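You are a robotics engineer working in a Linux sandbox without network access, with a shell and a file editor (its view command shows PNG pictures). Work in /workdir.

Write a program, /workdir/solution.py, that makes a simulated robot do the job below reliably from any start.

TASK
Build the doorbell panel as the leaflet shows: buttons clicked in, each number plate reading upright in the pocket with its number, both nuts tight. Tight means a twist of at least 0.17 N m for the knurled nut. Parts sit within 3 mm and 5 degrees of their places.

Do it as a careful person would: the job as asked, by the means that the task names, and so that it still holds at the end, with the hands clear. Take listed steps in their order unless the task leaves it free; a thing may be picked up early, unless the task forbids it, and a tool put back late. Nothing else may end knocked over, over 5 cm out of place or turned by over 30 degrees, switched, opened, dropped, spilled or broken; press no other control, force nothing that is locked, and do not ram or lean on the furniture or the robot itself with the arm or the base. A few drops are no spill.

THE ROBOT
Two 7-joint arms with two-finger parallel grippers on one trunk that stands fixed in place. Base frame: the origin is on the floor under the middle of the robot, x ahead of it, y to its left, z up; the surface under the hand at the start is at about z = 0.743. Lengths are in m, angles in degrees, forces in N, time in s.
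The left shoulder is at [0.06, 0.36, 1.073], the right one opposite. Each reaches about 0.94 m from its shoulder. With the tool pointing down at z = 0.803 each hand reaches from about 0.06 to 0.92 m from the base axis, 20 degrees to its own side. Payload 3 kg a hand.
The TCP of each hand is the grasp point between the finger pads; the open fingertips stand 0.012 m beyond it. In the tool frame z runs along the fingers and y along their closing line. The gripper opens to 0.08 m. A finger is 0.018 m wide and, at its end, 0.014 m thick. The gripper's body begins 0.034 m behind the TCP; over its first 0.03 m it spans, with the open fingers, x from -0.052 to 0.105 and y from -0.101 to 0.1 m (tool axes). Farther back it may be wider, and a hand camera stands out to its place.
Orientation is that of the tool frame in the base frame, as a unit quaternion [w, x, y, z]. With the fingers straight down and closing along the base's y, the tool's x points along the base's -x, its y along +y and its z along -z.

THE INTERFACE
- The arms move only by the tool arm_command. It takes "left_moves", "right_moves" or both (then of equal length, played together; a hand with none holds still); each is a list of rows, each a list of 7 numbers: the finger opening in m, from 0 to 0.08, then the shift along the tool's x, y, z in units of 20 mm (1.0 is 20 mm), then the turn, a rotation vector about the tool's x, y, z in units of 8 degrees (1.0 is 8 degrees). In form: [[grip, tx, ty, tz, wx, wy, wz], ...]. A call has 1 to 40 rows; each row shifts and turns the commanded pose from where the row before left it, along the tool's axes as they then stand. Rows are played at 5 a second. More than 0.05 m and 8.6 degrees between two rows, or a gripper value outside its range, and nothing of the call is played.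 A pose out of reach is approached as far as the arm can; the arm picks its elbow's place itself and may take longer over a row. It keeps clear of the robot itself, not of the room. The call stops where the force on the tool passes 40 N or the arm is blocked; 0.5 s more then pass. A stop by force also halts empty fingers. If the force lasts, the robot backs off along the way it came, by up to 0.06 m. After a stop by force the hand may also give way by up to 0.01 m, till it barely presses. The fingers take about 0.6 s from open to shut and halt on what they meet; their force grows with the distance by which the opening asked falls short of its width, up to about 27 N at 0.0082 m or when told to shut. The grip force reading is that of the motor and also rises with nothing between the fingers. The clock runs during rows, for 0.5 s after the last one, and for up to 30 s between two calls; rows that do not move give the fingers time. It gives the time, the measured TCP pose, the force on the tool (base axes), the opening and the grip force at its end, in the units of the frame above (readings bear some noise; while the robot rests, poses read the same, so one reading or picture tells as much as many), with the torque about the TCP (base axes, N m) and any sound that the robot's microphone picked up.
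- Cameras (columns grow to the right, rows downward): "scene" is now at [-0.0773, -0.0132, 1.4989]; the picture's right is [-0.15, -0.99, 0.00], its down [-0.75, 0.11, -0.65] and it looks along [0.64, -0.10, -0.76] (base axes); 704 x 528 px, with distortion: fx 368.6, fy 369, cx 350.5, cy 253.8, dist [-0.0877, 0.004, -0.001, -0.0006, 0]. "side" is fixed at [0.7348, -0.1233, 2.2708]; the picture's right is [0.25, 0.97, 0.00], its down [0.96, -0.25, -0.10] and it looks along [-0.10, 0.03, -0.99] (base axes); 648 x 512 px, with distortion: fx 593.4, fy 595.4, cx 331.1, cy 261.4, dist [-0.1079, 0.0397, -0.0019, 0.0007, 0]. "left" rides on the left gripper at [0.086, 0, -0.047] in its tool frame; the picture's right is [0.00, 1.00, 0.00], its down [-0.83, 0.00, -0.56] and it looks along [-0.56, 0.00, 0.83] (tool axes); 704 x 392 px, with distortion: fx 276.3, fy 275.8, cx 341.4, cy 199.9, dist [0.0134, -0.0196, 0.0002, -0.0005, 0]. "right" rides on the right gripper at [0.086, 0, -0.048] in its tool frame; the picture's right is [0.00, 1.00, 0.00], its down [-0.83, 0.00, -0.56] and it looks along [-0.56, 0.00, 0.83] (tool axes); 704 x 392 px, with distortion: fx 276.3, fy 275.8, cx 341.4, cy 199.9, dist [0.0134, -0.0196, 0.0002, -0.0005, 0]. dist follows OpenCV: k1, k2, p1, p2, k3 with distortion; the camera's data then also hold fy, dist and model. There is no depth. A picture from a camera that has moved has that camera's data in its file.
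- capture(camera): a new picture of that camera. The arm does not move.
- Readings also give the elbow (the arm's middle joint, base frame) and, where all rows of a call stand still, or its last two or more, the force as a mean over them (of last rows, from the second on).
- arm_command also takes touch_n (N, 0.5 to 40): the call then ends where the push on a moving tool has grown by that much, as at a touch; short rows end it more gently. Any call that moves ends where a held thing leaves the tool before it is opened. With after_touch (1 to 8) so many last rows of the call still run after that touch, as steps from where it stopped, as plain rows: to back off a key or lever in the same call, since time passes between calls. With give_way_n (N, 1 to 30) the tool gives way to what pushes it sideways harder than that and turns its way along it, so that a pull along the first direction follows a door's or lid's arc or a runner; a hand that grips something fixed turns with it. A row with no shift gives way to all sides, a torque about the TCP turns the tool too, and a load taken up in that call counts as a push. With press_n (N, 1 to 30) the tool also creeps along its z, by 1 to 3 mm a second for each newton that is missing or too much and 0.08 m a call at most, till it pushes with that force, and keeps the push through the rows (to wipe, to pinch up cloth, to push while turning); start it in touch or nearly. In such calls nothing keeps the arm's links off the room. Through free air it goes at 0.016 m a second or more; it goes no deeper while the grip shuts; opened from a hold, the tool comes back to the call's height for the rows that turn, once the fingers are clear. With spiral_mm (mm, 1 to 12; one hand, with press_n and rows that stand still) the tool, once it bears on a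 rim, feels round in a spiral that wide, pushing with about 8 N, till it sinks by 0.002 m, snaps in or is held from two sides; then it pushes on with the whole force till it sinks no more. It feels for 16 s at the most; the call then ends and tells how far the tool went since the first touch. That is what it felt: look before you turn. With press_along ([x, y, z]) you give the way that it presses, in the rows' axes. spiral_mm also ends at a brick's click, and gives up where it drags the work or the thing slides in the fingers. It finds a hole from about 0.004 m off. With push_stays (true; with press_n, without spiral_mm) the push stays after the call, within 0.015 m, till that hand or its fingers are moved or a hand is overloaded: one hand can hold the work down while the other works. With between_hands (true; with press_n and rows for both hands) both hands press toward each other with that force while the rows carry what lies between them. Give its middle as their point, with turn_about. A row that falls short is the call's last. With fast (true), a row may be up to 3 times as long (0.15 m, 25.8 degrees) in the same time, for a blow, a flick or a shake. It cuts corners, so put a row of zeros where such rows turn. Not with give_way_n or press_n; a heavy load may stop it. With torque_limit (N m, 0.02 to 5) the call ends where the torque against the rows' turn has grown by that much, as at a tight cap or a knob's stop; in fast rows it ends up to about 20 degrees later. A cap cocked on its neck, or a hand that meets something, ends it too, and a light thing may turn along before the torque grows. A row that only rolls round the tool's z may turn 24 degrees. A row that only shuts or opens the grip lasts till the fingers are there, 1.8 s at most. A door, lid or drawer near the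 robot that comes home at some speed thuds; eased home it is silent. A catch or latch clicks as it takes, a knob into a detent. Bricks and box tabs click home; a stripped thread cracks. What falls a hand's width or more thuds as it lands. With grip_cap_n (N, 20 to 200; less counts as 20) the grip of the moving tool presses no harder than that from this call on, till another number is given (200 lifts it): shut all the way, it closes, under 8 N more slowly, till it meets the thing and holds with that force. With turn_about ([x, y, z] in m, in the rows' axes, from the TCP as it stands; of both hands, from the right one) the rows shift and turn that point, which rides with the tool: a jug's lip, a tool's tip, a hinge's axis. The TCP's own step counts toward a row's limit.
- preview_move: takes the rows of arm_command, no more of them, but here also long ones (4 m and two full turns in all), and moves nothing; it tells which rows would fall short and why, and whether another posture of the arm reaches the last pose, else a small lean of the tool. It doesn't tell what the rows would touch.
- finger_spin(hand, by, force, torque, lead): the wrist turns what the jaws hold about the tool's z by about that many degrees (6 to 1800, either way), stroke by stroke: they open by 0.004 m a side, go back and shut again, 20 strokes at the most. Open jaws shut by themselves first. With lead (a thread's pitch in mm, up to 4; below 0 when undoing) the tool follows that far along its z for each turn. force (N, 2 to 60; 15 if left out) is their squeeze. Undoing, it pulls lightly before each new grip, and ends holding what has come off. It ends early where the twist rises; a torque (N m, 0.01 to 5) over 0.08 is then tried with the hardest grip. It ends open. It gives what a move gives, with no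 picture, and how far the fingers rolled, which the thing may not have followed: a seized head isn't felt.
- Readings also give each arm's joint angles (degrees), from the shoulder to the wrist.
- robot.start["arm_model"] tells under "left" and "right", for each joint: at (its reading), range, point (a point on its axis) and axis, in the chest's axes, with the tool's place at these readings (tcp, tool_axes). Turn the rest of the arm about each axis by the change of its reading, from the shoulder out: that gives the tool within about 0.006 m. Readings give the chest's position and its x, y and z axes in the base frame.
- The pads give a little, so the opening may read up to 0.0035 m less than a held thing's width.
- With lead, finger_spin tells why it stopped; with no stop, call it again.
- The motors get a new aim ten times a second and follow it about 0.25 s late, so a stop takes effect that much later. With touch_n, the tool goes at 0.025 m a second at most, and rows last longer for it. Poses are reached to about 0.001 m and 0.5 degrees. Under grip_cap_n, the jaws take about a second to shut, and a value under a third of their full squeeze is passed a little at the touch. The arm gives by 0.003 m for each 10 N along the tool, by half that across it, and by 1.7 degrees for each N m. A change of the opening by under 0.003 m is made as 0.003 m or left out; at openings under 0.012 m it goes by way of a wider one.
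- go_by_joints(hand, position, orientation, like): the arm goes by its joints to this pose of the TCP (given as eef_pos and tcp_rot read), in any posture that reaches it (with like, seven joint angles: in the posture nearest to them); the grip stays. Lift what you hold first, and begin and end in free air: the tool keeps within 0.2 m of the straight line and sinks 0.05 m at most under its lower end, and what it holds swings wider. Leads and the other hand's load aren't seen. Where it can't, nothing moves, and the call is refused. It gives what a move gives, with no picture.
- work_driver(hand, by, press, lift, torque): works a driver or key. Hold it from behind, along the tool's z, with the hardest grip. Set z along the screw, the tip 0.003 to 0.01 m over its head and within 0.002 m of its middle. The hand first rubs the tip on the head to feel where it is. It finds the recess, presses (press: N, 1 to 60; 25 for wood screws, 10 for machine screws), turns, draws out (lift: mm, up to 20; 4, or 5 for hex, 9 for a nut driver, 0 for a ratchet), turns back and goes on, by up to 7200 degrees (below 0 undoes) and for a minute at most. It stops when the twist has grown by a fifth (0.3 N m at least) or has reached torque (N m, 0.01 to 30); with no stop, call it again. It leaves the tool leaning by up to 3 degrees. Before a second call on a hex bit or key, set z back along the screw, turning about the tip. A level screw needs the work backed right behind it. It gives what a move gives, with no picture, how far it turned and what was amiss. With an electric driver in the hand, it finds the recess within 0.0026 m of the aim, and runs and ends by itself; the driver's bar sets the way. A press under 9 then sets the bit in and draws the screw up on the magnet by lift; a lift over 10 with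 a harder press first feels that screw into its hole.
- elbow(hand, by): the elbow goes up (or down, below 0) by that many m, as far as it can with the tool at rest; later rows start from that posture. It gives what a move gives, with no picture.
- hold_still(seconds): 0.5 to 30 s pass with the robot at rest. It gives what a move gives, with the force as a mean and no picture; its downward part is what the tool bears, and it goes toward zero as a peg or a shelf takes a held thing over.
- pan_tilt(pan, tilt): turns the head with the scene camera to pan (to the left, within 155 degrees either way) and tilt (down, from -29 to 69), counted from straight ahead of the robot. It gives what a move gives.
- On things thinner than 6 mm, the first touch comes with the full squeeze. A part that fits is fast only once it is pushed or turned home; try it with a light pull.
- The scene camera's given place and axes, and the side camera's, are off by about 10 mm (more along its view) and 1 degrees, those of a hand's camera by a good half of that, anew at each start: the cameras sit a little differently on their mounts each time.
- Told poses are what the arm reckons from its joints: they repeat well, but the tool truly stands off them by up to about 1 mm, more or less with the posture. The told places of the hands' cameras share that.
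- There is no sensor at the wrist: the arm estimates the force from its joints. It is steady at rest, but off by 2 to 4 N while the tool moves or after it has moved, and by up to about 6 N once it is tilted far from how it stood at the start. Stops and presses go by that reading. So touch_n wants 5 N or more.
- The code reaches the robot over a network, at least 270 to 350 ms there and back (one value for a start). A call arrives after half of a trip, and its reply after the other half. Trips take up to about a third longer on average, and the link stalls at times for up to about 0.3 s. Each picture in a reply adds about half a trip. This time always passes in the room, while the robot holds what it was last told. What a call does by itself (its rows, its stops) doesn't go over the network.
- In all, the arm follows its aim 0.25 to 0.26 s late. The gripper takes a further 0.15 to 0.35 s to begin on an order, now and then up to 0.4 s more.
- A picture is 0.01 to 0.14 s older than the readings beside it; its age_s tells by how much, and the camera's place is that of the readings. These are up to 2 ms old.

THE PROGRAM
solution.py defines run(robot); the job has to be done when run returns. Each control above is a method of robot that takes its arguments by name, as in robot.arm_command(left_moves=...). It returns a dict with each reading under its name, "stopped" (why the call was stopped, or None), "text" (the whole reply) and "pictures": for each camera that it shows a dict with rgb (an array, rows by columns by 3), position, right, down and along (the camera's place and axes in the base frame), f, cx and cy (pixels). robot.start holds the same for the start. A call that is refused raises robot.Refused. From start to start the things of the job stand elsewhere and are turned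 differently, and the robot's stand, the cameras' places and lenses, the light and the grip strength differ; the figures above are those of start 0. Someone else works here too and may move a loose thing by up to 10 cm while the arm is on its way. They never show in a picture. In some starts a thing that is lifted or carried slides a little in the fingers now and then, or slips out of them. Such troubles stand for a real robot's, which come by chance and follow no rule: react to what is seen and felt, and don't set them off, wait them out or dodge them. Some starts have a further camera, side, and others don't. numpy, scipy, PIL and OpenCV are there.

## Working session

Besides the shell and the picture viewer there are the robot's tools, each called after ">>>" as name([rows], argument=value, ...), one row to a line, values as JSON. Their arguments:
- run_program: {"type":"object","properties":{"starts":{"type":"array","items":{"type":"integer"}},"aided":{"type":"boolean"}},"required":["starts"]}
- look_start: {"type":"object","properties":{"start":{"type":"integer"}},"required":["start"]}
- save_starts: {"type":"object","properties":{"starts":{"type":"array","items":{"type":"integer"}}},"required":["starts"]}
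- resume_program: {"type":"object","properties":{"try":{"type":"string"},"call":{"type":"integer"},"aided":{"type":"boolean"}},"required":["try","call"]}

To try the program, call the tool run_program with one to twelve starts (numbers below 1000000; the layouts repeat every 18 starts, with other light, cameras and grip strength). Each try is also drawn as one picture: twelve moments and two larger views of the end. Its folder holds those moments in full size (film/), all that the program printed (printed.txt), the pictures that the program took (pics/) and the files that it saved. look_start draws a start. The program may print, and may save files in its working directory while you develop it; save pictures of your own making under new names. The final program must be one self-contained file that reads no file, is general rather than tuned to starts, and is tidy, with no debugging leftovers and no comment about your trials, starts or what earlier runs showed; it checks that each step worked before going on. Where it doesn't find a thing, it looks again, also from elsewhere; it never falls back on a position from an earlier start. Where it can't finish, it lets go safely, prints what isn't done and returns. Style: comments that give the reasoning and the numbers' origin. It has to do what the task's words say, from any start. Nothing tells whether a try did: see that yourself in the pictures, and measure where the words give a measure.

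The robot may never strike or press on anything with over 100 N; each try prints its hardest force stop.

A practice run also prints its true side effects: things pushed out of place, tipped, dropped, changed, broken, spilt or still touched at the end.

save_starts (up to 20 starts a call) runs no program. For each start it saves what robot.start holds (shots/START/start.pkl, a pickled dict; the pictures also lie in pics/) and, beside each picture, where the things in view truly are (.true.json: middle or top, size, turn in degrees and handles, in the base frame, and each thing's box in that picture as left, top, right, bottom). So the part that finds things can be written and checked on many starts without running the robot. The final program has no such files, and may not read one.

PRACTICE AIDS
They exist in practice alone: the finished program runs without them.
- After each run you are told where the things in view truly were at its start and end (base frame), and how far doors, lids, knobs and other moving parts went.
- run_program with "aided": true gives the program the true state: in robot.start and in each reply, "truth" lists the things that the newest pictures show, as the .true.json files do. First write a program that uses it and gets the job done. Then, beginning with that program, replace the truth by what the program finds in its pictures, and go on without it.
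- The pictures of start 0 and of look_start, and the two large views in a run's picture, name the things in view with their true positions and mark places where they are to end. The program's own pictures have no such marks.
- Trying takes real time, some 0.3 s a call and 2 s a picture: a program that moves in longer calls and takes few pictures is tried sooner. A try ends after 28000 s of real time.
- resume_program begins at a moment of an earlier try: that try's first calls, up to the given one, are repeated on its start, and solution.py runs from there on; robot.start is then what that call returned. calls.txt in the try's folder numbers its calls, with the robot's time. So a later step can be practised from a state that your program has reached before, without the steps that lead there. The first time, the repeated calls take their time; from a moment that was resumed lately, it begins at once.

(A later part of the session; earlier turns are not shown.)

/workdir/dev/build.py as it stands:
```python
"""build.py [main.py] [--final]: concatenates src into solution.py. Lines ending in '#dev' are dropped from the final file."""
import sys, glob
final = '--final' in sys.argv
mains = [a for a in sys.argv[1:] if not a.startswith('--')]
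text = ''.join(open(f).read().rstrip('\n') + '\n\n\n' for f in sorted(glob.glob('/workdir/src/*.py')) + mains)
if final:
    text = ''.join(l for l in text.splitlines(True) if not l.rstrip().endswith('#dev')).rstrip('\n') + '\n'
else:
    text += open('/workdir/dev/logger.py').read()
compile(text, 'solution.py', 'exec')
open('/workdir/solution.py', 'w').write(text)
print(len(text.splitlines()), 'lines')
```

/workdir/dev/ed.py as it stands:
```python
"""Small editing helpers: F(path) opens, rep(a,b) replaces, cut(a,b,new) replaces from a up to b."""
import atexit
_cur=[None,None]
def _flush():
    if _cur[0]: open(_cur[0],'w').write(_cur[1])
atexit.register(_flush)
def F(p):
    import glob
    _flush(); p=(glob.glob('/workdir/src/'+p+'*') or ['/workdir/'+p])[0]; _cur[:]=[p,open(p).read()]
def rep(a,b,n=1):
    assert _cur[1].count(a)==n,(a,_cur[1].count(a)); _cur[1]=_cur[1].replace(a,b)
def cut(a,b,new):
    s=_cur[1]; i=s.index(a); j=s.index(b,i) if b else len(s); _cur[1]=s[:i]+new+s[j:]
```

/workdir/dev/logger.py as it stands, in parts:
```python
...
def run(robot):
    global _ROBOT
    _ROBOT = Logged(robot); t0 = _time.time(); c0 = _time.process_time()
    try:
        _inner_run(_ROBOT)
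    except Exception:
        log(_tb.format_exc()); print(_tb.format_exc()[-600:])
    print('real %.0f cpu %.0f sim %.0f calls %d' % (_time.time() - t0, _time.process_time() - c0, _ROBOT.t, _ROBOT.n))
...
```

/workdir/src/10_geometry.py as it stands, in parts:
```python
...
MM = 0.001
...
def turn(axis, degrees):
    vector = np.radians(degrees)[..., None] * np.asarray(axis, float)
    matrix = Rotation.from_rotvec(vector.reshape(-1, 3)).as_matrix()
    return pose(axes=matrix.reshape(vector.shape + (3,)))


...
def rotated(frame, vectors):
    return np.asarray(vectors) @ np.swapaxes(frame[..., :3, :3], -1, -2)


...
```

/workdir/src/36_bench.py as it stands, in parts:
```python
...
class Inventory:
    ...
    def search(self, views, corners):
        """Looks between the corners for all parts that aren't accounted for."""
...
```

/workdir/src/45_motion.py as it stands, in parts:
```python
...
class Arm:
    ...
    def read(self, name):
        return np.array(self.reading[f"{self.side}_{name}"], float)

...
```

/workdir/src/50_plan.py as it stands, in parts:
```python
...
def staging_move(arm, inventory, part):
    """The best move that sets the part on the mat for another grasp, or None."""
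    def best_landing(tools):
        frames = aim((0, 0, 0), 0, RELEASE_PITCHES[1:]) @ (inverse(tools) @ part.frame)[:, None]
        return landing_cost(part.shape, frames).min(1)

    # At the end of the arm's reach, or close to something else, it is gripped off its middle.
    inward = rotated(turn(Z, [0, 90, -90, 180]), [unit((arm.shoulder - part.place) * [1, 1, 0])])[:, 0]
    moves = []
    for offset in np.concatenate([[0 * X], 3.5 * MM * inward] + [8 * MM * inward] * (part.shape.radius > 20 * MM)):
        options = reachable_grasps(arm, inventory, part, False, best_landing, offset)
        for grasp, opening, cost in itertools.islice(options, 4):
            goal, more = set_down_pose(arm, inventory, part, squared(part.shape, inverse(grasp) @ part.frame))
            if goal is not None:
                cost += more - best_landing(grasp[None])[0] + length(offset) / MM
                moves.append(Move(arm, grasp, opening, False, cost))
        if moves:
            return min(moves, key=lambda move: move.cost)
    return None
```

```bash
cd /workdir && cat > tmp/e.py <<'EOF'
exec(open('/workdir/dev/ed.py').read())
F('50')
rep('''    for offset in np.concatenate([[0 * X], 3.5 * MM * inward] + [8 * MM * inward] * (part.shape.radius > 20 * MM)):''','''    for offset in [0 * X, *(3.5 * MM * ways), *(8 * MM * ways if part.shape.radius > 20 * MM else [])]:''')
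rep('''    inward = rotated(turn(Z, [0''','''    ways = rotated(turn(Z, [0''')
EOF
python3 tmp/e.py && python3 dev/build.py && (python3 dev/t_plan.py 0 1 2 3 4 6 7 > tmp/p1.txt 2>&1 & python3 dev/t_plan.py 8 9 10 11 13 14 16 > tmp/p2.txt 2>&1; wait; cat tmp/p1.txt tmp/p2.txt | cut -c1-420)
```

```text
2150 lines
0 [[-0.42, -0.59], [0.29, -0.53]] 2 rlll[button 90/8>92]l[button 90/39>24]rlllll[button 0/8>2]rrrrr[plate 4 180/34>119]l[plate 4 100/26>35]rrrrr[plate 8 28/10>6]rlr<0.06><0.06>r<0.06><0.06> cpu 24 sim 736 postures 19
1 [[-0.42, -0.54], [0.3, -0.61]] 2 rllllllll[button 90/22>34]rrrrrrrrrlr<0.06><0.06>r<0.06><0.06> cpu 9 sim 585 postures 6
2 [[-0.36, -0.5], [0.36, -0.57]] 2 rllllllllrr[plate 2 20/13>3]lrrr[plate 5 11/9>1]lrrr[plate 8 0/0>0]llr<0.06><0.06>r<0.06><0.06> cpu 17 sim 630 postures 5
3 [[-0.39, -0.69], [0.32, -0.6]] 2 rl[button 0/8>4]rllll[button 0/0>6]rl[button 0/34>5]rl[button 90/0>90]l[button 90/39>24]rl[button 0/15>3]rr[plate 1 100/8>102]r[plate 1 100/43>33]rrrrrr[plate 6 19/12>2]rrr[plate 8 0/0>0]rlr<0.06><0.06>r[nut 47/10>13]r<0.06><0.06> cpu 54 sim 865 postures 14
4 [[-0.27, -0.51], [0.45, -0.55]] 2 rllllllll[button 0/8>2]lrrrrrrrrlr<0.06><0.06>r<0.06><0.06> cpu 12 sim 575 postures 4
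6 [[-0.4, -0.59], [0.32, -0.65]] 2 rlll[button 90/15>87]l[button 90/39>24]rlllll[button 90/0>90]l[button 90/39>24]rrrrrr[plate 5 0/0>0]rrrrlr<0.06><0.06>r[nut 43/13>6]l<0.06><0.06> cpu 26 sim 696 postures 6
7 [[-0.35, -0.6], [0.36, -0.56]] 2 rllllllllrrrrrrrr[plate 8 13/9>3]rlr<0.06><0.06>r<0.06><0.06> cpu 11 sim 559 postures 3
8 [[-0.3, -0.59], [0.42, -0.6]] 2 lllll[button 90/0>90]r[button 90/39>24]lll[button 90/0>90]r[button 90/39>24]lllrrrr[plate 4 15/12>4]lrrrrlr<0.06><0.06>r<0.06><0.06> cpu 23 sim 669 postures 6
9 [[-0.26, -0.65], [0.46, -0.73]] 2 r[speaker 0/0>6]lllllllllr[plate 1 0/8>4]lr[plate 2 0/15>3]lllr[plate 5 0/0>6]lr[plate 6 0/22>2]lr!!!!!!!! FAILED there is no way to grasp the plate 8 cpu 48 sim 652 postures 3
10 [[-0.41, -0.57], [0.3, -0.65]] 2 rl[button 90/8>92]l[button 90/39>24]rlll[button 180/15>177]l[button 180/43>110]l[button 90/34>29]rllllrrrrrrrrlr<0.06><0.06>r<0.06><0.06> cpu 22 sim 683 postures 9
11 [[-0.37, -0.56], [0.35, -0.49]] 2 rlllll[button 90/22>29]rlllrrrrrrrr[plate 8 0/0>0]rlr<0.06><0.06>r[nut 0/10>0]r<0.06><0.06> cpu 18 sim 634 postures 5
13 [[-0.36, -0.95], [0.17, -0.46]] 2 r[speaker 0/20>0]rrrrrrrrr[button 90/0>90]r[button 90/39>27]rr[plate 1 39/10>11]rrrr[plate 4 0/10>0]rrr[plate 6 17/13>6]rrr[plate 8 18/9>4]rrr<0.06><0.06>r<0.06><0.06> cpu 31 sim 676 postures 7
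14 [[-0.28, -0.51], [0.44, -0.59]] 2 llllllll[button 90/0>90]r[button 90/39>24]ll[button 0/15>3]lrrrrrrrrlr<0.06><0.06>r[nut 90/8>48]r[nut 43/28>3]l<0.06><0.06> cpu 23 sim 671 postures 6
16 [[-0.31, -0.59], [0.4, -0.65]] 2 lll[button 90/0>90]r[button 90/39>24]lll[button 6/4>4]llll[button 90/0>90]r[button 90/39>24]llr[plate 1 20/5>1]lrrrrrr[plate 7 21/14>4]lrlr[nut 0/0>6]l<0.06><0.06>r[nut 90/39>24]l<0.06><0.06> cpu 39 sim 790 postures 6
```

```bash
cd /workdir && cat dev/t_find.py; free -m; cat /sys/fs/cgroup/memory.max 2>/dev/null; df -h /workdir | tail -1; cat runs/020_start*/printed.txt; du -sh runs/020_start4; /usr/bin/time -v python3 dev/t_find.py 011_start4 2>&1 | grep -E "Maximum res|start"
```

```text
exec(open('/workdir/dev/lib.py').read())
VERBOSE[0] = '-v' in sys.argv
runs=[r for r in GATHER if r.split('start')[1] in sys.argv] or GATHER
ims=[]
for run in runs:
    vs,truth=gathered(run); vs=[v for v in vs if not v.calib]; t=time.time()
    room=Room(); room.leaflet=find_leaflet(vs); t1=time.time()-t; inv=Inventory(room); inv.search(vs,[BENCH[0],(.62,.35)])
    L=room.leaflet
    print(run,'t %.1f %.1f'%(t1,time.time()-t),'leaflet',None if L is None else (L[:2,3],round(np.degrees(np.arctan2(L[1,0],L[0,0])))),'missing',[(s.name,inv.missing(s)) for s in KIT if inv.missing(s)], 'worst q', sorted((round(float(p.quality),2),p.shape.name) for p in inv.loose)[:2])
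    for sh,(n,p,yaw,tilt) in zip([SPEAKER]+PLATES+[FACE_PLATE]+[BUTTON]*6,truth):
        c=[q for q in inv.loose if q.shape is sh]
        if not c: continue
        q=min(c,key=lambda q:length(q.place-p)); f=q.frame; lg=0
        if sh in PLATES:
            lg=legibility(f,best_views(vs,q.place)); f=f@turn(Z,180*(lg<0))
        dy=0 if sh.round else wrapped(np.degrees(np.arctan2(f[1,0],f[0,0]))-yaw)
        if length(q.place-p)>.0025 or abs(q.tilt-tilt)>5 or abs(dy)>3 or (sh in PLATES and abs(lg)<.15): print('    ',sh.name,((q.place-p)*1000).round(1),'tilt %.0f/%.0f dyaw %.0f leg %.2f'%(q.tilt,tilt,dy,lg))
    for q in inv.loose:
        if q.tilt>3:
            for v in best_views(vs,q.place,2): ims.append(label(crop(v,q.place,q.shape.radius*1.5,150,[(placed(q.frame,q.shape.visible_edges(placed(inverse(q.frame),v.eye[None])[0])[0]),(0,255,255))]),'%s t%.0f q%.2f'%(run[9:],q.tilt,q.quality)))
save('a',tile(ims,10))
               total        used        free      shared  buff/cache   available
Mem:            3984         355        3400          13         456        3629
Swap:              0           0           0
/dev/vda        252G  3.5G   78G   5% /
real 4043 cpu 58 sim 1691 calls 782
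Stopped: the nut doesn't go into its place. Not fitted: nut, nut.
real 3880 cpu 49 sim 1440 calls 688
Stopped: the fingers met something on their way to the nut. Not fitted: nut, nut.
real 2638 cpu 43 sim 1191 calls 602
Stopped: the nut doesn't go into its place. Not fitted: nut, nut.
real 3594 cpu 42 sim 1360 calls 647
126M	runs/020_start4
```

```bash
cd /workdir && cat > dev/mem.sh <<'EOF'
#!/bin/bash
while true; do echo "$(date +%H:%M) $(free -m | awk '/Mem/{print $3}') $(ps -eo rss,cmd | grep -i python | grep -v grep | awk '{printf "%d ", $1/1024}')"; sleep 60; done
EOF
chmod +x dev/mem.sh; nohup dev/mem.sh > tmp/mem.txt 2>&1 &
```

```text
(no output)
```

>>> run_program(starts=[0,2,3,5,6,8,10,13,14,15,16,17], aided=true)

```text
start 0: the program ran to its end; ended at 1681 s after 681 calls; force stops 1, the hardest at 40 N; side effects: none; picture: runs/023_start0/film.png
truly, at the start (base frame, m): round speaker middle [0.489, -0.295, 0.76], turned -134.0 degrees; number plate middle [0.395, -0.563, 0.751], turned -67.0 degrees; number plate middle [0.409, -0.373, 0.76], turned -95.0 degrees; number plate middle [0.451, -0.557, 0.751], turned -74.0 degrees; number plate middle [0.666, -0.566, 0.751], turned -9.0 degrees; number plate middle [0.696, -0.455, 0.76], turned -87.0 degrees; number plate middle [0.699, -0.355, 0.76], turned -75.0 degrees; number plate middle [0.64, -0.423, 0.76], turned 148.0 degrees; number plate middle [0.581, -0.542, 0.755], turned -152.0 degrees; face plate middle [0.518, 0.21, 0.764], turned 80.0 degrees; bell button middle [0.697, 0.304, 0.762], turned -75.0 degrees; bell button middle [0.65, 0.296, 0.762], turned 7.0 degrees; bell button middle [0.785, 0.362, 0.753], turned -61.0 degrees; bell button middle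 [0.702, 0.161, 0.762], turned 59.0 degrees; bell button middle [0.752, 0.309, 0.762], turned -18.0 degrees; bell button middle [0.734, 0.237, 0.762], turned 136.0 degrees
truly, at the end (base frame, m): round speaker middle [0.655, -0.026, 0.784], turned -123.0 degrees; number plate middle [0.666, -0.108, 0.784], turned -95.0 degrees; number plate middle [0.631, -0.105, 0.784], turned -95.0 degrees; number plate middle [0.595, -0.101, 0.784], turned -95.0 degrees; number plate middle [0.558, -0.098, 0.784], turned -95.0 degrees; number plate middle [0.658, -0.2, 0.784], turned -95.0 degrees; number plate middle [0.622, -0.197, 0.784], turned -95.0 degrees; number plate middle [0.587, -0.194, 0.784], turned -95.0 degrees; number plate middle [0.55, -0.191, 0.784], turned -95.0 degrees; face plate middle [0.611, -0.11, 0.794], turned -95.0 degrees; bell button middle [0.661, -0.162, 0.786], turned -109.0 degrees; bell button middle [0.562, -0.061, 0.786], turned -20.0 degrees; bell button middle [0.589, -0.156, 0.786], turned -105.0 degrees; bell button middle [0.669, -0.07, 0.786], turned 19.0 degrees; bell button middle [0.625, -0.159, 0.786], turned -61.0 degrees; bell button middle [0.633, -0.067, 0.786], turned -175.0 degrees
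real 2924 cpu 67 sim 1681 calls 681

start 2: the program ran to its end; ended at 1437 s after 558 calls; force stops 2, the hardest at 44 N; side effects: none; picture: runs/023_start2/film.png
truly, at the start (base frame, m): round speaker middle [0.435, -0.186, 0.753], turned -7.0 degrees; number plate middle [0.652, -0.406, 0.744], turned 76.0 degrees; number plate middle [0.526, -0.372, 0.752], turned 46.0 degrees; number plate middle [0.719, -0.18, 0.753], turned 21.0 degrees; number plate middle [0.554, -0.168, 0.753], turned -89.0 degrees; number plate middle [0.709, -0.371, 0.749], turned -122.0 degrees; number plate middle [0.513, -0.254, 0.753], turned -105.0 degrees; number plate middle [0.465, -0.427, 0.744], turned 92.0 degrees; number plate middle [0.604, -0.232, 0.753], turned -134.0 degrees; face plate middle [0.464, 0.349, 0.757], turned -85.0 degrees; bell button middle [0.681, 0.428, 0.755], turned -20.0 degrees; bell button middle [0.677, 0.483, 0.755], turned -104.0 degrees; bell button middle [0.699, 0.275, 0.755], turned 48.0 degrees; bell button middle [0.518, 0.525, 0.746], turned 91.0 degrees; bell button middle [0.56, 0.438, 0.755], turned 18.0 degrees; bell button middle [0.63, 0.497, 0.755], turned -35.0 degrees
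truly, at the end (base frame, m): round speaker middle [0.623, 0.142, 0.777], turned 8.0 degrees; number plate middle [0.648, 0.065, 0.777], turned -85.0 degrees; number plate middle [0.612, 0.061, 0.777], turned -85.0 degrees; number plate middle [0.577, 0.058, 0.777], turned -85.0 degrees; number plate middle [0.54, 0.054, 0.777], turned -85.0 degrees; number plate middle [0.657, -0.028, 0.777], turned -85.0 degrees; number plate middle [0.62, -0.031, 0.777], turned -85.0 degrees; number plate middle [0.585, -0.034, 0.777], turned -85.0 degrees; number plate middle [0.549, -0.037, 0.777], turned -85.0 degrees; face plate middle [0.595, 0.051, 0.787], turned -85.0 degrees; bell button middle [0.653, 0.009, 0.779], turned -53.0 degrees; bell button middle [0.546, 0.0, 0.779], turned -158.0 degrees; bell button middle [0.609, 0.099, 0.779], turned 110.0 degrees; bell button middle [0.582, 0.003, 0.779], turned -6.0 degrees; bell button middle [0.538, 0.092, 0.779], turned -8.0 degrees; bell button middle [0.617, 0.006, 0.779], turned -84.0 degrees
real 2617 cpu 47 sim 1437 calls 558

start 3: the program ran to its end; ended at 2047 s after 831 calls; force stops 0; side effects: none; picture: runs/023_start3/film.png
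truly, at the start (base frame, m): round speaker middle [0.556, -0.555, 0.748], turned 11.0 degrees; number plate middle [0.736, -0.55, 0.75], turned 179.0 degrees; number plate middle [0.757, -0.326, 0.757], turned -67.0 degrees; number plate middle [0.518, -0.344, 0.757], turned 70.0 degrees; number plate middle [0.677, -0.446, 0.757], turned -132.0 degrees; number plate middle [0.615, -0.463, 0.757], turned 49.0 degrees; number plate middle [0.669, -0.524, 0.755], turned -56.0 degrees; number plate middle [0.589, -0.339, 0.757], turned -18.0 degrees; number plate middle [0.672, -0.385, 0.757], turned -152.0 degrees; face plate middle [0.627, 0.209, 0.761], turned -97.0 degrees; bell button middle [0.803, 0.229, 0.759], turned 165.0 degrees; bell button middle [0.739, 0.211, 0.759], turned -133.0 degrees; bell button middle [0.783, 0.415, 0.75], turned -114.0 degrees; bell button middle [0.806, 0.191, 0.759], turned 42.0 degrees; bell button middle [0.841, 0.193, 0.759], turned -88.0 degrees; bell button middle [0.766, 0.355, 0.748], turned 174.0 degrees
truly, at the end (base frame, m): round speaker middle [0.742, -0.025, 0.781], turned 54.0 degrees; number plate middle [0.75, -0.107, 0.781], turned -97.0 degrees; number plate middle [0.714, -0.102, 0.781], turned -97.0 degrees; number plate middle [0.679, -0.099, 0.781], turned -97.0 degrees; number plate middle [0.643, -0.094, 0.781], turned -97.0 degrees; number plate middle [0.739, -0.199, 0.781], turned -97.0 degrees; number plate middle [0.703, -0.195, 0.781], turned -97.0 degrees; number plate middle [0.667, -0.191, 0.781], turned -96.0 degrees; number plate middle [0.632, -0.186, 0.781], turned -97.0 degrees; face plate middle [0.696, -0.108, 0.791], turned -97.0 degrees; bell button middle [0.744, -0.162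, 0.783], turned 100.0 degrees; bell button middle [0.719, -0.065, 0.783], turned -76.0 degrees; bell button middle [0.636, -0.149, 0.783], turned 125.0 degrees; bell button middle [0.683, -0.061, 0.783], turned 45.0 degrees; bell button middle [0.647, -0.057, 0.783], turned -121.0 degrees; bell button middle [0.672, -0.153, 0.783], turned -160.0 degrees
real 3350 cpu 126 sim 2047 calls 831

start 5: the program ran to its end; ended at 1346 s after 539 calls; force stops 1, the hardest at 47 N; side effects: none; picture: runs/023_start5/film.png
truly, at the start (base frame, m): round speaker middle [0.612, -0.442, 0.757], turned 153.0 degrees; number plate middle [0.652, -0.302, 0.766], turned 172.0 degrees; number plate middle [0.542, -0.321, 0.766], turned 163.0 degrees; number plate middle [0.811, -0.23, 0.766], turned -156.0 degrees; number plate middle [0.762, -0.359, 0.766], turned -132.0 degrees; number plate middle [0.518, -0.173, 0.766], turned -79.0 degrees; number plate middle [0.796, -0.144, 0.766], turned -135.0 degrees; number plate middle [0.549, -0.257, 0.766], turned -89.0 degrees; number plate middle [0.677, -0.21, 0.766], turned 64.0 degrees; face plate middle [0.526, 0.336, 0.77], turned -84.0 degrees; bell button middle [0.704, 0.414, 0.768], turned 99.0 degrees; bell button middle [0.703, 0.373, 0.768], turned 89.0 degrees; bell button middle [0.71, 0.31, 0.768], turned 29.0 degrees; bell button middle [0.757, 0.309, 0.768], turned -108.0 degrees; bell button middle [0.632, 0.463, 0.768], turned 95.0 degrees; bell button middle [0.741, 0.424, 0.768], turned 36.0 degrees
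truly, at the end (base frame, m): round speaker middle [0.69, 0.133, 0.79], turned -163.0 degrees; number plate middle [0.717, 0.056, 0.79], turned -84.0 degrees; number plate middle [0.681, 0.052, 0.79], turned -84.0 degrees; number plate middle [0.645, 0.047, 0.79], turned -84.0 degrees; number plate middle [0.609, 0.044, 0.79], turned -84.0 degrees; number plate middle [0.727, -0.037, 0.79], turned -84.0 degrees; number plate middle [0.691, -0.041, 0.79], turned -84.0 degrees; number plate middle [0.656, -0.045, 0.79], turned -84.0 degrees; number plate middle [0.62, -0.049, 0.79], turned -84.0 degrees; face plate middle [0.664, 0.041, 0.8], turned -84.0 degrees; bell button middle [0.723, 0.001, 0.792], turned 74.0 degrees; bell button middle [0.605, 0.081, 0.792], turned 28.0 degrees; bell button middle [0.713, 0.093, 0.792], turned -4.0 degrees; bell button middle [0.641, 0.085, 0.792], turned -120.0 degrees; bell button middle [0.687, -0.003, 0.792], turned 69.0 degrees; bell button middle [0.651, -0.007, 0.792], turned -1.0 degrees
real 2512 cpu 36 sim 1346 calls 539

start 6: the program ran to its end; ended at 1586 s after 647 calls; force stops 1, the hardest at 42 N; side effects: none; picture: runs/023_start6/film.png
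truly, at the start (base frame, m): round speaker middle [0.62, -0.293, 0.749], turned 92.0 degrees; number plate middle [0.53, -0.201, 0.749], turned -90.0 degrees; number plate middle [0.69, -0.253, 0.749], turned 83.0 degrees; number plate middle [0.737, -0.362, 0.749], turned -96.0 degrees; number plate middle [0.613, -0.223, 0.749], turned -79.0 degrees; number plate middle [0.815, -0.276, 0.749], turned 101.0 degrees; number plate middle [0.575, -0.474, 0.74], turned -2.0 degrees; number plate middle [0.544, -0.291, 0.749], turned -160.0 degrees; number plate middle [0.669, -0.386, 0.749], turned -114.0 degrees; face plate middle [0.555, 0.311, 0.753], turned -85.0 degrees; bell button middle [0.702, 0.387, 0.751], turned -22.0 degrees; bell button middle [0.661, 0.336, 0.751], turned -99.0 degrees; bell button middle [0.793, 0.414, 0.74], turned 95.0 degrees; bell button middle [0.688, 0.264, 0.751], turned -10.0 degrees; bell button middle [0.718, 0.445, 0.751], turned -86.0 degrees; bell button middle [0.742, 0.351, 0.751], turned -85.0 degrees
truly, at the end (base frame, m): round speaker middle [0.714, 0.105, 0.773], turned -114.0 degrees; number plate middle [0.739, 0.026, 0.773], turned -86.0 degrees; number plate middle [0.703, 0.023, 0.773], turned -86.0 degrees; number plate middle [0.667, 0.021, 0.773], turned -86.0 degrees; number plate middle [0.631, 0.018, 0.773], turned -86.0 degrees; number plate middle [0.746, -0.066, 0.773], turned -85.0 degrees; number plate middle [0.711, -0.069, 0.773], turned -86.0 degrees; number plate middle [0.675, -0.072, 0.773], turned -85.0 degrees; number plate middle [0.639, -0.075, 0.773], turned -85.0 degrees; face plate middle [0.685, 0.014, 0.783], turned -85.0 degrees; bell button middle [0.707, -0.032, 0.775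], turned -50.0 degrees; bell button middle [0.628, 0.055, 0.775], turned -120.0 degrees; bell button middle [0.635, -0.037, 0.775], turned 147.0 degrees; bell button middle [0.735, 0.064, 0.775], turned -23.0 degrees; bell button middle [0.671, -0.034, 0.775], turned -133.0 degrees; bell button middle [0.743, -0.029, 0.775], turned -109.0 degrees
real 2874 cpu 63 sim 1586 calls 647

start 8: the program ran to its end; ended at 1706 s after 678 calls; force stops 1, the hardest at 44 N; side effects: none; picture: runs/023_start8/film.png
truly, at the start (base frame, m): round speaker middle [0.554, -0.151, 0.75], turned -3.0 degrees; number plate middle [0.492, -0.339, 0.75], turned -118.0 degrees; number plate middle [0.562, -0.222, 0.75], turned 146.0 degrees; number plate middle [0.75, -0.247, 0.75], turned 7.0 degrees; number plate middle [0.712, -0.352, 0.747], turned -128.0 degrees; number plate middle [0.762, -0.184, 0.75], turned 71.0 degrees; number plate middle [0.682, -0.169, 0.75], turned -74.0 degrees; number plate middle [0.629, -0.409, 0.741], turned 131.0 degrees; number plate middle [0.776, -0.331, 0.75], turned 72.0 degrees; face plate middle [0.545, 0.375, 0.754], turned -89.0 degrees; bell button middle [0.789, 0.412, 0.741], turned -88.0 degrees; bell button middle [0.695, 0.392, 0.752], turned 92.0 degrees; bell button middle [0.707, 0.326, 0.752], turned -16.0 degrees; bell button middle [0.673, 0.574, 0.743], turned 23.0 degrees; bell button middle [0.727, 0.474, 0.752], turned -24.0 degrees; bell button middle [0.693, 0.467, 0.752], turned -66.0 degrees
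truly, at the end (base frame, m): number plate middle [0.708, 0.077, 0.774], turned -90.0 degrees; number plate middle [0.672, 0.077, 0.774], turned -90.0 degrees; number plate middle [0.636, 0.077, 0.774], turned -89.0 degrees; number plate middle [0.6, 0.076, 0.774], turned -90.0 degrees; number plate middle [0.708, -0.016, 0.774], turned -89.0 degrees; number plate middle [0.672, -0.016, 0.774], turned -90.0 degrees; number plate middle [0.636, -0.016, 0.774], turned -90.0 degrees; number plate middle [0.6, -0.016, 0.774], turned -90.0 degrees; face plate middle [0.653, 0.07, 0.784], turned -90.0 degrees; bell button middle [0.672, 0.022, 0.776], turned -166.0 degrees; bell button middle [0.636, 0.114, 0.776], turned 58.0 degrees; bell button middle [0.708, 0.115, 0.776], turned -62.0 degrees; bell button middle [0.6, 0.021, 0.776], turned -55.0 degrees; bell button middle [0.636, 0.021, 0.776], turned -68.0 degrees; bell button middle [0.708, 0.022, 0.776], turned -103.0 degrees; bell button middle [0.6, 0.114, 0.776], turned -122.0 degrees
real 3051 cpu 73 sim 1706 calls 678

start 10: the program ran to its end; ended at 1502 s after 606 calls; force stops 0; side effects: none; picture: runs/023_start10/film.png
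truly, at the start (base frame, m): round speaker middle [0.586, -0.277, 0.756], turned -157.0 degrees; number plate middle [0.784, -0.362, 0.756], turned 14.0 degrees; number plate middle [0.66, -0.217, 0.756], turned -80.0 degrees; number plate middle [0.732, -0.356, 0.756], turned 103.0 degrees; number plate middle [0.526, -0.33, 0.756], turned 9.0 degrees; number plate middle [0.534, -0.21, 0.756], turned -95.0 degrees; number plate middle [0.729, -0.219, 0.756], turned 22.0 degrees; number plate middle [0.613, -0.368, 0.756], turned 126.0 degrees; number plate middle [0.753, -0.444, 0.747], turned -53.0 degrees; face plate middle [0.528, 0.308, 0.76], turned -83.0 degrees; bell button middle [0.638, 0.452, 0.758], turned 179.0 degrees; bell button middle [0.639, 0.334, 0.758], turned 4.0 degrees; bell button middle [0.698, 0.492, 0.749], turned 150.0 degrees; bell button middle [0.783, 0.29, 0.747], turned -86.0 degrees; bell button middle [0.704, 0.357, 0.758], turned -104.0 degrees; bell button middle [0.729, 0.457, 0.758], turned -67.0 degrees
truly, at the end (base frame, m): round speaker middle [0.693, 0.106, 0.78], turned -131.0 degrees; number plate middle [0.721, 0.029, 0.78], turned -83.0 degrees; number plate middle [0.685, 0.025, 0.78], turned -83.0 degrees; number plate middle [0.649, 0.021, 0.78], turned -83.0 degrees; number plate middle [0.613, 0.016, 0.78], turned -84.0 degrees; number plate middle [0.731, -0.063, 0.78], turned -83.0 degrees; number plate middle [0.696, -0.068, 0.78], turned -83.0 degrees; number plate middle [0.659, -0.071, 0.78], turned -83.0 degrees; number plate middle [0.623, -0.076, 0.78], turned -83.0 degrees; face plate middle [0.667, 0.014, 0.79], turned -83.0 degrees; bell button middle [0.691, -0.03, 0.782], turned 134.0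 degrees; bell button middle [0.68, 0.062, 0.782], turned 49.0 degrees; bell button middle [0.619, -0.038, 0.782], turned 38.0 degrees; bell button middle [0.608, 0.054, 0.782], turned -109.0 degrees; bell button middle [0.726, -0.026, 0.782], turned -130.0 degrees; bell button middle [0.655, -0.034, 0.782], turned -121.0 degrees
real 2668 cpu 52 sim 1502 calls 606

start 13: the program ran to its end; ended at 1637 s after 640 calls; force stops 1, the hardest at 40 N; side effects: none; picture: runs/023_start13/film.png
truly, at the start (base frame, m): round speaker middle [0.265, -0.582, 0.751], turned 74.0 degrees; number plate middle [0.248, -0.892, 0.746], turned 162.0 degrees; number plate middle [0.316, -0.687, 0.751], turned 144.0 degrees; number plate middle [0.422, -0.827, 0.751], turned 84.0 degrees; number plate middle [0.19, -0.657, 0.751], turned 64.0 degrees; number plate middle [0.355, -0.756, 0.751], turned 104.0 degrees; number plate middle [0.174, -0.809, 0.748], turned 7.0 degrees; number plate middle [0.254, -0.738, 0.751], turned 108.0 degrees; number plate middle [0.301, -0.927, 0.749], turned -97.0 degrees; face plate middle [0.645, -0.254, 0.755], turned -133.0 degrees; bell button middle [0.787, -0.273, 0.752], turned -64.0 degrees; bell button middle [0.837, -0.217, 0.742], turned -43.0 degrees; bell button middle [0.783, -0.429, 0.752], turned 154.0 degrees; bell button middle [0.734, -0.377, 0.752], turned 20.0 degrees; bell button middle [0.837, -0.382, 0.752], turned -171.0 degrees; bell button middle [0.787, -0.322, 0.752], turned 131.0 degrees
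truly, at the end (base frame, m): round speaker middle [0.598, -0.511, 0.775], turned 168.0 degrees; number plate middle [0.556, -0.582, 0.775], turned -133.0 degrees; number plate middle [0.53, -0.557, 0.775], turned -133.0 degrees; number plate middle [0.504, -0.532, 0.775], turned -133.0 degrees; number plate middle [0.478, -0.507, 0.775], turned -133.0 degrees; number plate middle [0.492, -0.65, 0.775], turned -134.0 degrees; number plate middle [0.466, -0.625, 0.775], turned -134.0 degrees; number plate middle [0.44, -0.6, 0.775], turned -134.0 degrees; number plate middle [0.414, -0.575, 0.775], turned -134.0 degrees; face plate middle [0.512, -0.55, 0.785], turned -134.0 degrees; bell button middle [0.492, -0.597, 0.777], turned -93.0 degrees; bell button middle [0.44, -0.547, 0.777], turned 47.0 degrees; bell button middle [0.504, -0.48, 0.777], turned 174.0 degrees; bell button middle [0.53, -0.504, 0.777], turned 13.0 degrees; bell button middle [0.466, -0.572, 0.777], turned -154.0 degrees; bell button middle [0.519, -0.621, 0.777], turned 101.0 degrees
real 2900 cpu 56 sim 1637 calls 640

start 14: the program ran to its end; ended at 1675 s after 665 calls; force stops 0; side effects: none; picture: runs/023_start14/film.png
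truly, at the start (base frame, m): round speaker middle [0.464, -0.102, 0.754], turned -83.0 degrees; number plate middle [0.676, -0.156, 0.754], turned 147.0 degrees; number plate middle [0.665, -0.039, 0.754], turned 144.0 degrees; number plate middle [0.683, -0.311, 0.745], turned -121.0 degrees; number plate middle [0.53, -0.133, 0.754], turned 177.0 degrees; number plate middle [0.746, -0.23, 0.754], turned 108.0 degrees; number plate middle [0.575, -0.268, 0.754], turned 62.0 degrees; number plate middle [0.601, -0.065, 0.754], turned -57.0 degrees; number plate middle [0.75, -0.141, 0.754], turned 173.0 degrees; face plate middle [0.455, 0.438, 0.758], turned -83.0 degrees; bell button middle [0.597, 0.563, 0.756], turned 85.0 degrees; bell button middle [0.645, 0.487, 0.756], turned -175.0 degrees; bell button middle [0.802, 0.483, 0.747], turned -71.0 degrees; bell button middle [0.615, 0.446, 0.756], turned -177.0 degrees; bell button middle [0.569, 0.615, 0.745], turned 9.0 degrees; bell button middle [0.576, 0.521, 0.756], turned 18.0 degrees
truly, at the end (base frame, m): round speaker middle [0.62, 0.236, 0.778], turned -38.0 degrees; number plate middle [0.648, 0.158, 0.778], turned -83.0 degrees; number plate middle [0.613, 0.154, 0.778], turned -83.0 degrees; number plate middle [0.577, 0.149, 0.778], turned -83.0 degrees; number plate middle [0.541, 0.145, 0.778], turned -83.0 degrees; number plate middle [0.66, 0.066, 0.778], turned -83.0 degrees; number plate middle [0.624, 0.062, 0.778], turned -83.0 degrees; number plate middle [0.589, 0.057, 0.778], turned -83.0 degrees; number plate middle [0.553, 0.053, 0.778], turned -83.0 degrees; face plate middle [0.595, 0.143, 0.788], turned -83.0 degrees; bell button middle [0.655, 0.104, 0.78], turned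 38.0 degrees; bell button middle [0.572, 0.187, 0.78], turned 149.0 degrees; bell button middle [0.62, 0.1, 0.78], turned -98.0 degrees; bell button middle [0.608, 0.192, 0.78], turned -135.0 degrees; bell button middle [0.584, 0.095, 0.781], turned 150.0 degrees; bell button middle [0.537, 0.183, 0.78], turned -19.0 degrees
real 3164 cpu 59 sim 1675 calls 665

start 15: the program ran to its end; ended at 1407 s after 687 calls; force stops 0; side effects: none; picture: runs/023_start15/film.png
truly, at the start (base frame, m): round speaker middle [0.774, -0.234, 0.766], turned -137.0 degrees; number plate middle [0.689, -0.366, 0.757], turned -152.0 degrees; number plate middle [0.676, -0.127, 0.766], turned 93.0 degrees; number plate middle [0.822, -0.374, 0.757], turned -9.0 degrees; number plate middle [0.756, -0.107, 0.766], turned -120.0 degrees; number plate middle [0.605, -0.286, 0.766], turned -68.0 degrees; number plate middle [0.855, -0.242, 0.766], turned -39.0 degrees; number plate middle [0.607, -0.215, 0.766], turned -112.0 degrees; number plate middle [0.815, -0.147, 0.766], turned -112.0 degrees; face plate middle [0.63, 0.396, 0.77], turned -90.0 degrees; bell button middle [0.812, 0.41, 0.768], turned 52.0 degrees; bell button middle [0.782, 0.451, 0.768], turned 47.0 degrees; bell button middle [0.81, 0.361, 0.768], turned 134.0 degrees; bell button middle [0.741, 0.303, 0.768], turned 160.0 degrees; bell button middle [0.855, 0.446, 0.768], turned -66.0 degrees; bell button middle [0.742, 0.519, 0.768], turned 65.0 degrees
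truly, at the end (base frame, m): round speaker middle [0.773, 0.178, 0.79], turned -96.0 degrees; number plate middle [0.792, 0.098, 0.79], turned -90.0 degrees; number plate middle [0.756, 0.098, 0.79], turned -89.0 degrees; number plate middle [0.719, 0.097, 0.79], turned -90.0 degrees; number plate middle [0.683, 0.096, 0.79], turned -90.0 degrees; number plate middle [0.592, 0.069, 0.766], turned -139.0 degrees; number plate middle [0.855, -0.242, 0.766], turned -39.0 degrees; number plate middle [0.607, -0.215, 0.766], turned -112.0 degrees; number plate middle [0.815, -0.147, 0.766], turned -112.0 degrees; face plate middle [0.63, 0.396, 0.77], turned -90.0 degrees; bell button middle [0.683, 0.135, 0.792], turned 29.0 degrees; bell button middle [0.755, 0.042, 0.792], turned 8.0 degrees; bell button middle [0.719, 0.135, 0.792], turned 124.0 degrees; bell button middle [0.791, 0.135, 0.792], turned 71.0 degrees; bell button middle [0.719, 0.042, 0.792], turned -95.0 degrees; bell button middle [0.683, 0.042, 0.792], turned 23.0 degrees
Stopped: the plate 5 can't be brought to its place. Not fitted: plate 5, plate 6, plate 7, plate 8, face plate, nut, nut.
real 2206 cpu 108 sim 1407 calls 687

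start 16: the program ran to its end; ended at 1980 s after 747 calls; force stops 0; side effects: none; picture: runs/023_start16/film.png
truly, at the start (base frame, m): round speaker middle [0.531, -0.142, 0.75], turned -85.0 degrees; number plate middle [0.772, -0.308, 0.748], turned -99.0 degrees; number plate middle [0.647, -0.103, 0.75], turned 103.0 degrees; number plate middle [0.598, -0.298, 0.75], turned 24.0 degrees; number plate middle [0.601, -0.193, 0.75], turned 83.0 degrees; number plate middle [0.677, -0.178, 0.75], turned 125.0 degrees; number plate middle [0.73, -0.244, 0.75], turned 90.0 degrees; number plate middle [0.68, -0.315, 0.748], turned -129.0 degrees; number plate middle [0.8, -0.124, 0.75], turned -23.0 degrees; face plate middle [0.541, 0.398, 0.754], turned -85.0 degrees; bell button middle [0.648, 0.544, 0.751], turned 76.0 degrees; bell button middle [0.762, 0.487, 0.751], turned 39.0 degrees; bell button middle [0.717, 0.615, 0.742], turned 46.0 degrees; bell button middle [0.754, 0.58, 0.741], turned 2.0 degrees; bell button middle [0.706, 0.479, 0.751], turned 20.0 degrees; bell button middle [0.637, 0.472, 0.751], turned -101.0 degrees
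truly, at the end (base frame, m): round speaker middle [0.699, 0.189, 0.774], turned -52.0 degrees; number plate middle [0.726, 0.112, 0.774], turned -83.0 degrees; number plate middle [0.69, 0.108, 0.774], turned -83.0 degrees; number plate middle [0.654, 0.104, 0.774], turned -83.0 degrees; number plate middle [0.618, 0.099, 0.774], turned -83.0 degrees; number plate middle [0.736, 0.019, 0.774], turned -83.0 degrees; number plate middle [0.701, 0.016, 0.774], turned -84.0 degrees; number plate middle [0.665, 0.011, 0.774], turned -83.0 degrees; number plate middle [0.629, 0.007, 0.774], turned -84.0 degrees; face plate middle [0.673, 0.097, 0.784], turned -84.0 degrees; bell button middle [0.732, 0.057, 0.775], turned 37.0 degrees; bell button middle [0.614, 0.138, 0.775], turned 12.0 degrees; bell button middle [0.625, 0.045, 0.775], turned -59.0 degrees; bell button middle [0.661, 0.049, 0.775], turned -139.0 degrees; bell button middle [0.65, 0.142, 0.775], turned -8.0 degrees; bell button middle [0.721, 0.15, 0.775], turned -145.0 degrees
real 3591 cpu 84 sim 1980 calls 747

start 17: the program ran to its end; ended at 1412 s after 554 calls; force stops 0; side effects: none; picture: runs/023_start17/film.png
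truly, at the start (base frame, m): round speaker middle [0.575, -0.484, 0.742], turned -30.0 degrees; number plate middle [0.462, -0.386, 0.751], turned 97.0 degrees; number plate middle [0.703, -0.421, 0.75], turned -66.0 degrees; number plate middle [0.717, -0.337, 0.751], turned 132.0 degrees; number plate middle [0.54, -0.214, 0.751], turned 123.0 degrees; number plate middle [0.641, -0.335, 0.751], turned 18.0 degrees; number plate middle [0.723, -0.22, 0.751], turned -145.0 degrees; number plate middle [0.478, -0.285, 0.751], turned 102.0 degrees; number plate middle [0.629, -0.208, 0.751], turned 61.0 degrees; face plate middle [0.483, 0.29, 0.755], turned -87.0 degrees; bell button middle [0.635, 0.382, 0.753], turned 34.0 degrees; bell button middle [0.686, 0.428, 0.753], turned 2.0 degrees; bell button middle [0.704, 0.308, 0.753], turned 97.0 degrees; bell button middle [0.674, 0.479, 0.744], turned 57.0 degrees; bell button middle [0.654, 0.439, 0.753], turned -157.0 degrees; bell button middle [0.593, 0.386, 0.753], turned -33.0 degrees
truly, at the end (base frame, m): round speaker middle [0.636, 0.078, 0.775], turned 17.0 degrees; number plate middle [0.658, -0.001, 0.775], turned -87.0 degrees; number plate middle [0.621, -0.003, 0.775], turned -87.0 degrees; number plate middle [0.585, -0.005, 0.775], turned -87.0 degrees; number plate middle [0.549, -0.006, 0.775], turned -86.0 degrees; number plate middle [0.662, -0.094, 0.775], turned -87.0 degrees; number plate middle [0.626, -0.097, 0.775], turned -87.0 degrees; number plate middle [0.59, -0.098, 0.775], turned -87.0 degrees; number plate middle [0.553, -0.1, 0.775], turned -87.0 degrees; face plate middle [0.604, -0.012, 0.785], turned -87.0 degrees; bell button middle [0.66, -0.057, 0.777], turned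 7.0 degrees; bell button middle [0.588, -0.06, 0.777], turned -45.0 degrees; bell button middle [0.584, 0.033, 0.777], turned 75.0 degrees; bell button middle [0.552, -0.062, 0.777], turned 10.0 degrees; bell button middle [0.624, -0.058, 0.777], turned 154.0 degrees; bell button middle [0.548, 0.031, 0.777], turned -59.0 degrees
real 2633 cpu 42 sim 1412 calls 554
```

```bash
cd /workdir && awk '{if($2>m){m=$2;l=$0}}END{print l}' tmp/mem.txt; cat > dev/report.py <<'EOF'
"""One compact line of events per run."""
import sys,re,glob
for pat in sys.argv[1:]:
  for f in sorted(glob.glob(f'/workdir/runs/{pat}*/trace.txt'),key=lambda f:int(f.split('start')[1].split('/')[0])):
    out=[]; step=-1; snaps=0
    for l in open(f):
        m=re.match(r'\[(\d+) \d+s\] (.*)',l)
        if not m: continue
        n,t=m.groups(); e=None
        if t.startswith('=== STEP'): step=int(t.split()[2])
        elif t.startswith('TROUBLE'): e='!'+t[8:].replace('the ','')+'@'+n
        elif t.startswith('SLIP'): e='slip%.1f'%float(t.split()[1])
        elif t.startswith('spiral'): e='sp'+t.split()[1]+'>'+t.split()[3]
        elif t.startswith('PANEL'): v=[float(x) for x in re.findall(r'[-\d.e]+',t[6:])]; e='P(%.1f,%.1f,%.1f)'%(v[0],v[1],v[5])
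        elif t.startswith('TWIST'): e='TW'+('+' if 'torque' in t else '-')+'%.0f'%((-float(t.split()[-1])+90)%360-90)
        elif 'finger_spin' in t: e='spin'+re.search(r"rolled': '(\d+)",t).group(1)
        elif t.startswith(('REFUSED','NOWAY','look_at','gone','CHAOS')): e=t[:28]+'@'+n
        if 'leant' in t: e='LEANT@'+n
        if 'passed its limit' in t: e='F40@'+n
        if 'blocked' in t: e='BLOCKED@'+n
        if "'heard'" in t:
            h=re.search(r"'heard': '([^']*)'",t).group(1)
            if h=='snap': snaps+=1
            else: e='HEARD '+h+'@'+n
        if e: out.append((step,e))
    s=''; last=None
    for st,e in out: s+=(' |%d '%st if st!=last else ' ')+e; last=st
    print(f.split('/')[-2],'snaps',snaps,s)
EOF
python3 dev/report.py 023 | cut -c1-700
```

```text
06:02 2028 26 15 4 3 192 15 4 3 190 15 4 3 189 15 4 3 188 15 4 3 192 15 4 3 192 15 4 3 184 15 4 3 191 16 4 3 189 15 4 3 168 15 4 3 194 15 4 3 188 
023_start0 snaps 8  |10 F40@345 |15 slip-0.5 |16 !plate 8 has been moved@534 |18 slip0.0 spin1070 spin1070 TW+39 |19 spin1080 spin1080 TW+56
023_start2 snaps 8  |3 F40@147 |5 F40@186 |9 slip0.5 |18 spin1060 spin1060 TW+60 |19 spin1080 spin1080 TW+13
023_start3 snaps 8  |18 spin1060 spin1060 TW+70 |19 spin1070 spin1070 TW+32
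023_start5 snaps 8  |0 !speaker has been moved@78 !speaker isn't where it was@83 |2 F40@146 |10 slip0.5 |11 slip0.5 sp1.5>0.1 |12 P(0.5,0.5,0.0) |17 slip0.0 |18 spin1060 spin1060 TW+45 |19 spin1070 spin1070 TW+12
023_start6 snaps 8  |3 F40@190 |10 slip-0.5 |12 slip-0.5 |14 slip0.0 |15 slip-0.5 |17 slip0.5 sp1.5>4.8 sp3.5>-1.1 |18 P(-0.5,1.8,0.6) spin1050 spin1050 TW+76 |19 slip-0.5 sp1.5>-0.8 spin1070 spin1070 TW+43
023_start8 snaps 8  |2 F40@127 |4 !button has been moved@157 !button isn't where it was@162 |17 slip0.5 sp1.5>-1.7 |18 P(-0.4,0.5,0.2) slip0.0 sp1.5>-0.5 spin1050 spin1050 TW+58 |19 P(-0.8,0.1,0.3) slip5.5 spin1070 spin1070 TW+25
023_start10 snaps 8  |13 !plate 5 slipped out of fingers@418 |18 spin1060 spin1060 TW+40 |19 spin1070 spin1070 TW+36
023_start13 snaps 9  |-1 look_at the left arm didn't @38 |6 HEARD pop@227 |7 P(0.1,-0.4,-0.3) slip0.0 |17 slip0.0 F40@549 sp1.5>-1.6 |18 P(-0.6,0.6,-0.6) spin1080 spin1080 TW+23 |19 spin1090 spin1090 TW+35
023_start14 snaps 8  |0 slip-0.5 |7 !button slipped out of fingers@221 |8 !button slipped out of fingers@290 |17 slip2.0 sp1.5>6.6 sp3.5>-6.3 HEARD pop@523 |18 P(2.3,-0.1,0.2) slip0.0 sp1.5>-0.2 spin1050 spin1050 TW-80 spin1050 TW+7 |19 P(2.5,-0.8,0.5) slip-0.5 sp1.5>-1.7 spin1070 spin1070 TW+29
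023_start15 snaps 8  |0 !speaker slipped out of fingers@99 |10 !fingers didn't close on plate 2@326 !plate 2 isn't where it was@331 |13 !plate 5 slipped out of fingers@437 !plate 5 slipped out of fingers@573
023_start16 snaps 8  |2 slip-0.5 |12 !plate 4 has been moved@423 !plate 4 isn't where it was@428 |17 slip0.0 |18 slip0.5 sp1.5>-0.8 spin545 spin684 spin0 spin685 TW-80 spin1050 TW-80 spin103 TW+7 |19 P(3.8,1.4,1.7) spin1160 spin1042 TW+4
023_start17 snaps 8  |1 slip-0.5 sp1.5>-0.7 |2 P(0.1,0.3,-0.0) |3 slip-0.5 |11 slip-1.5 |12 slip-0.5 sp1.5>-0.1 |13 P(0.3,0.7,-0.1) |14 slip-0.5 |18 spin1070 spin1070 TW+34 |19 spin1080 spin1080 TW+15
```

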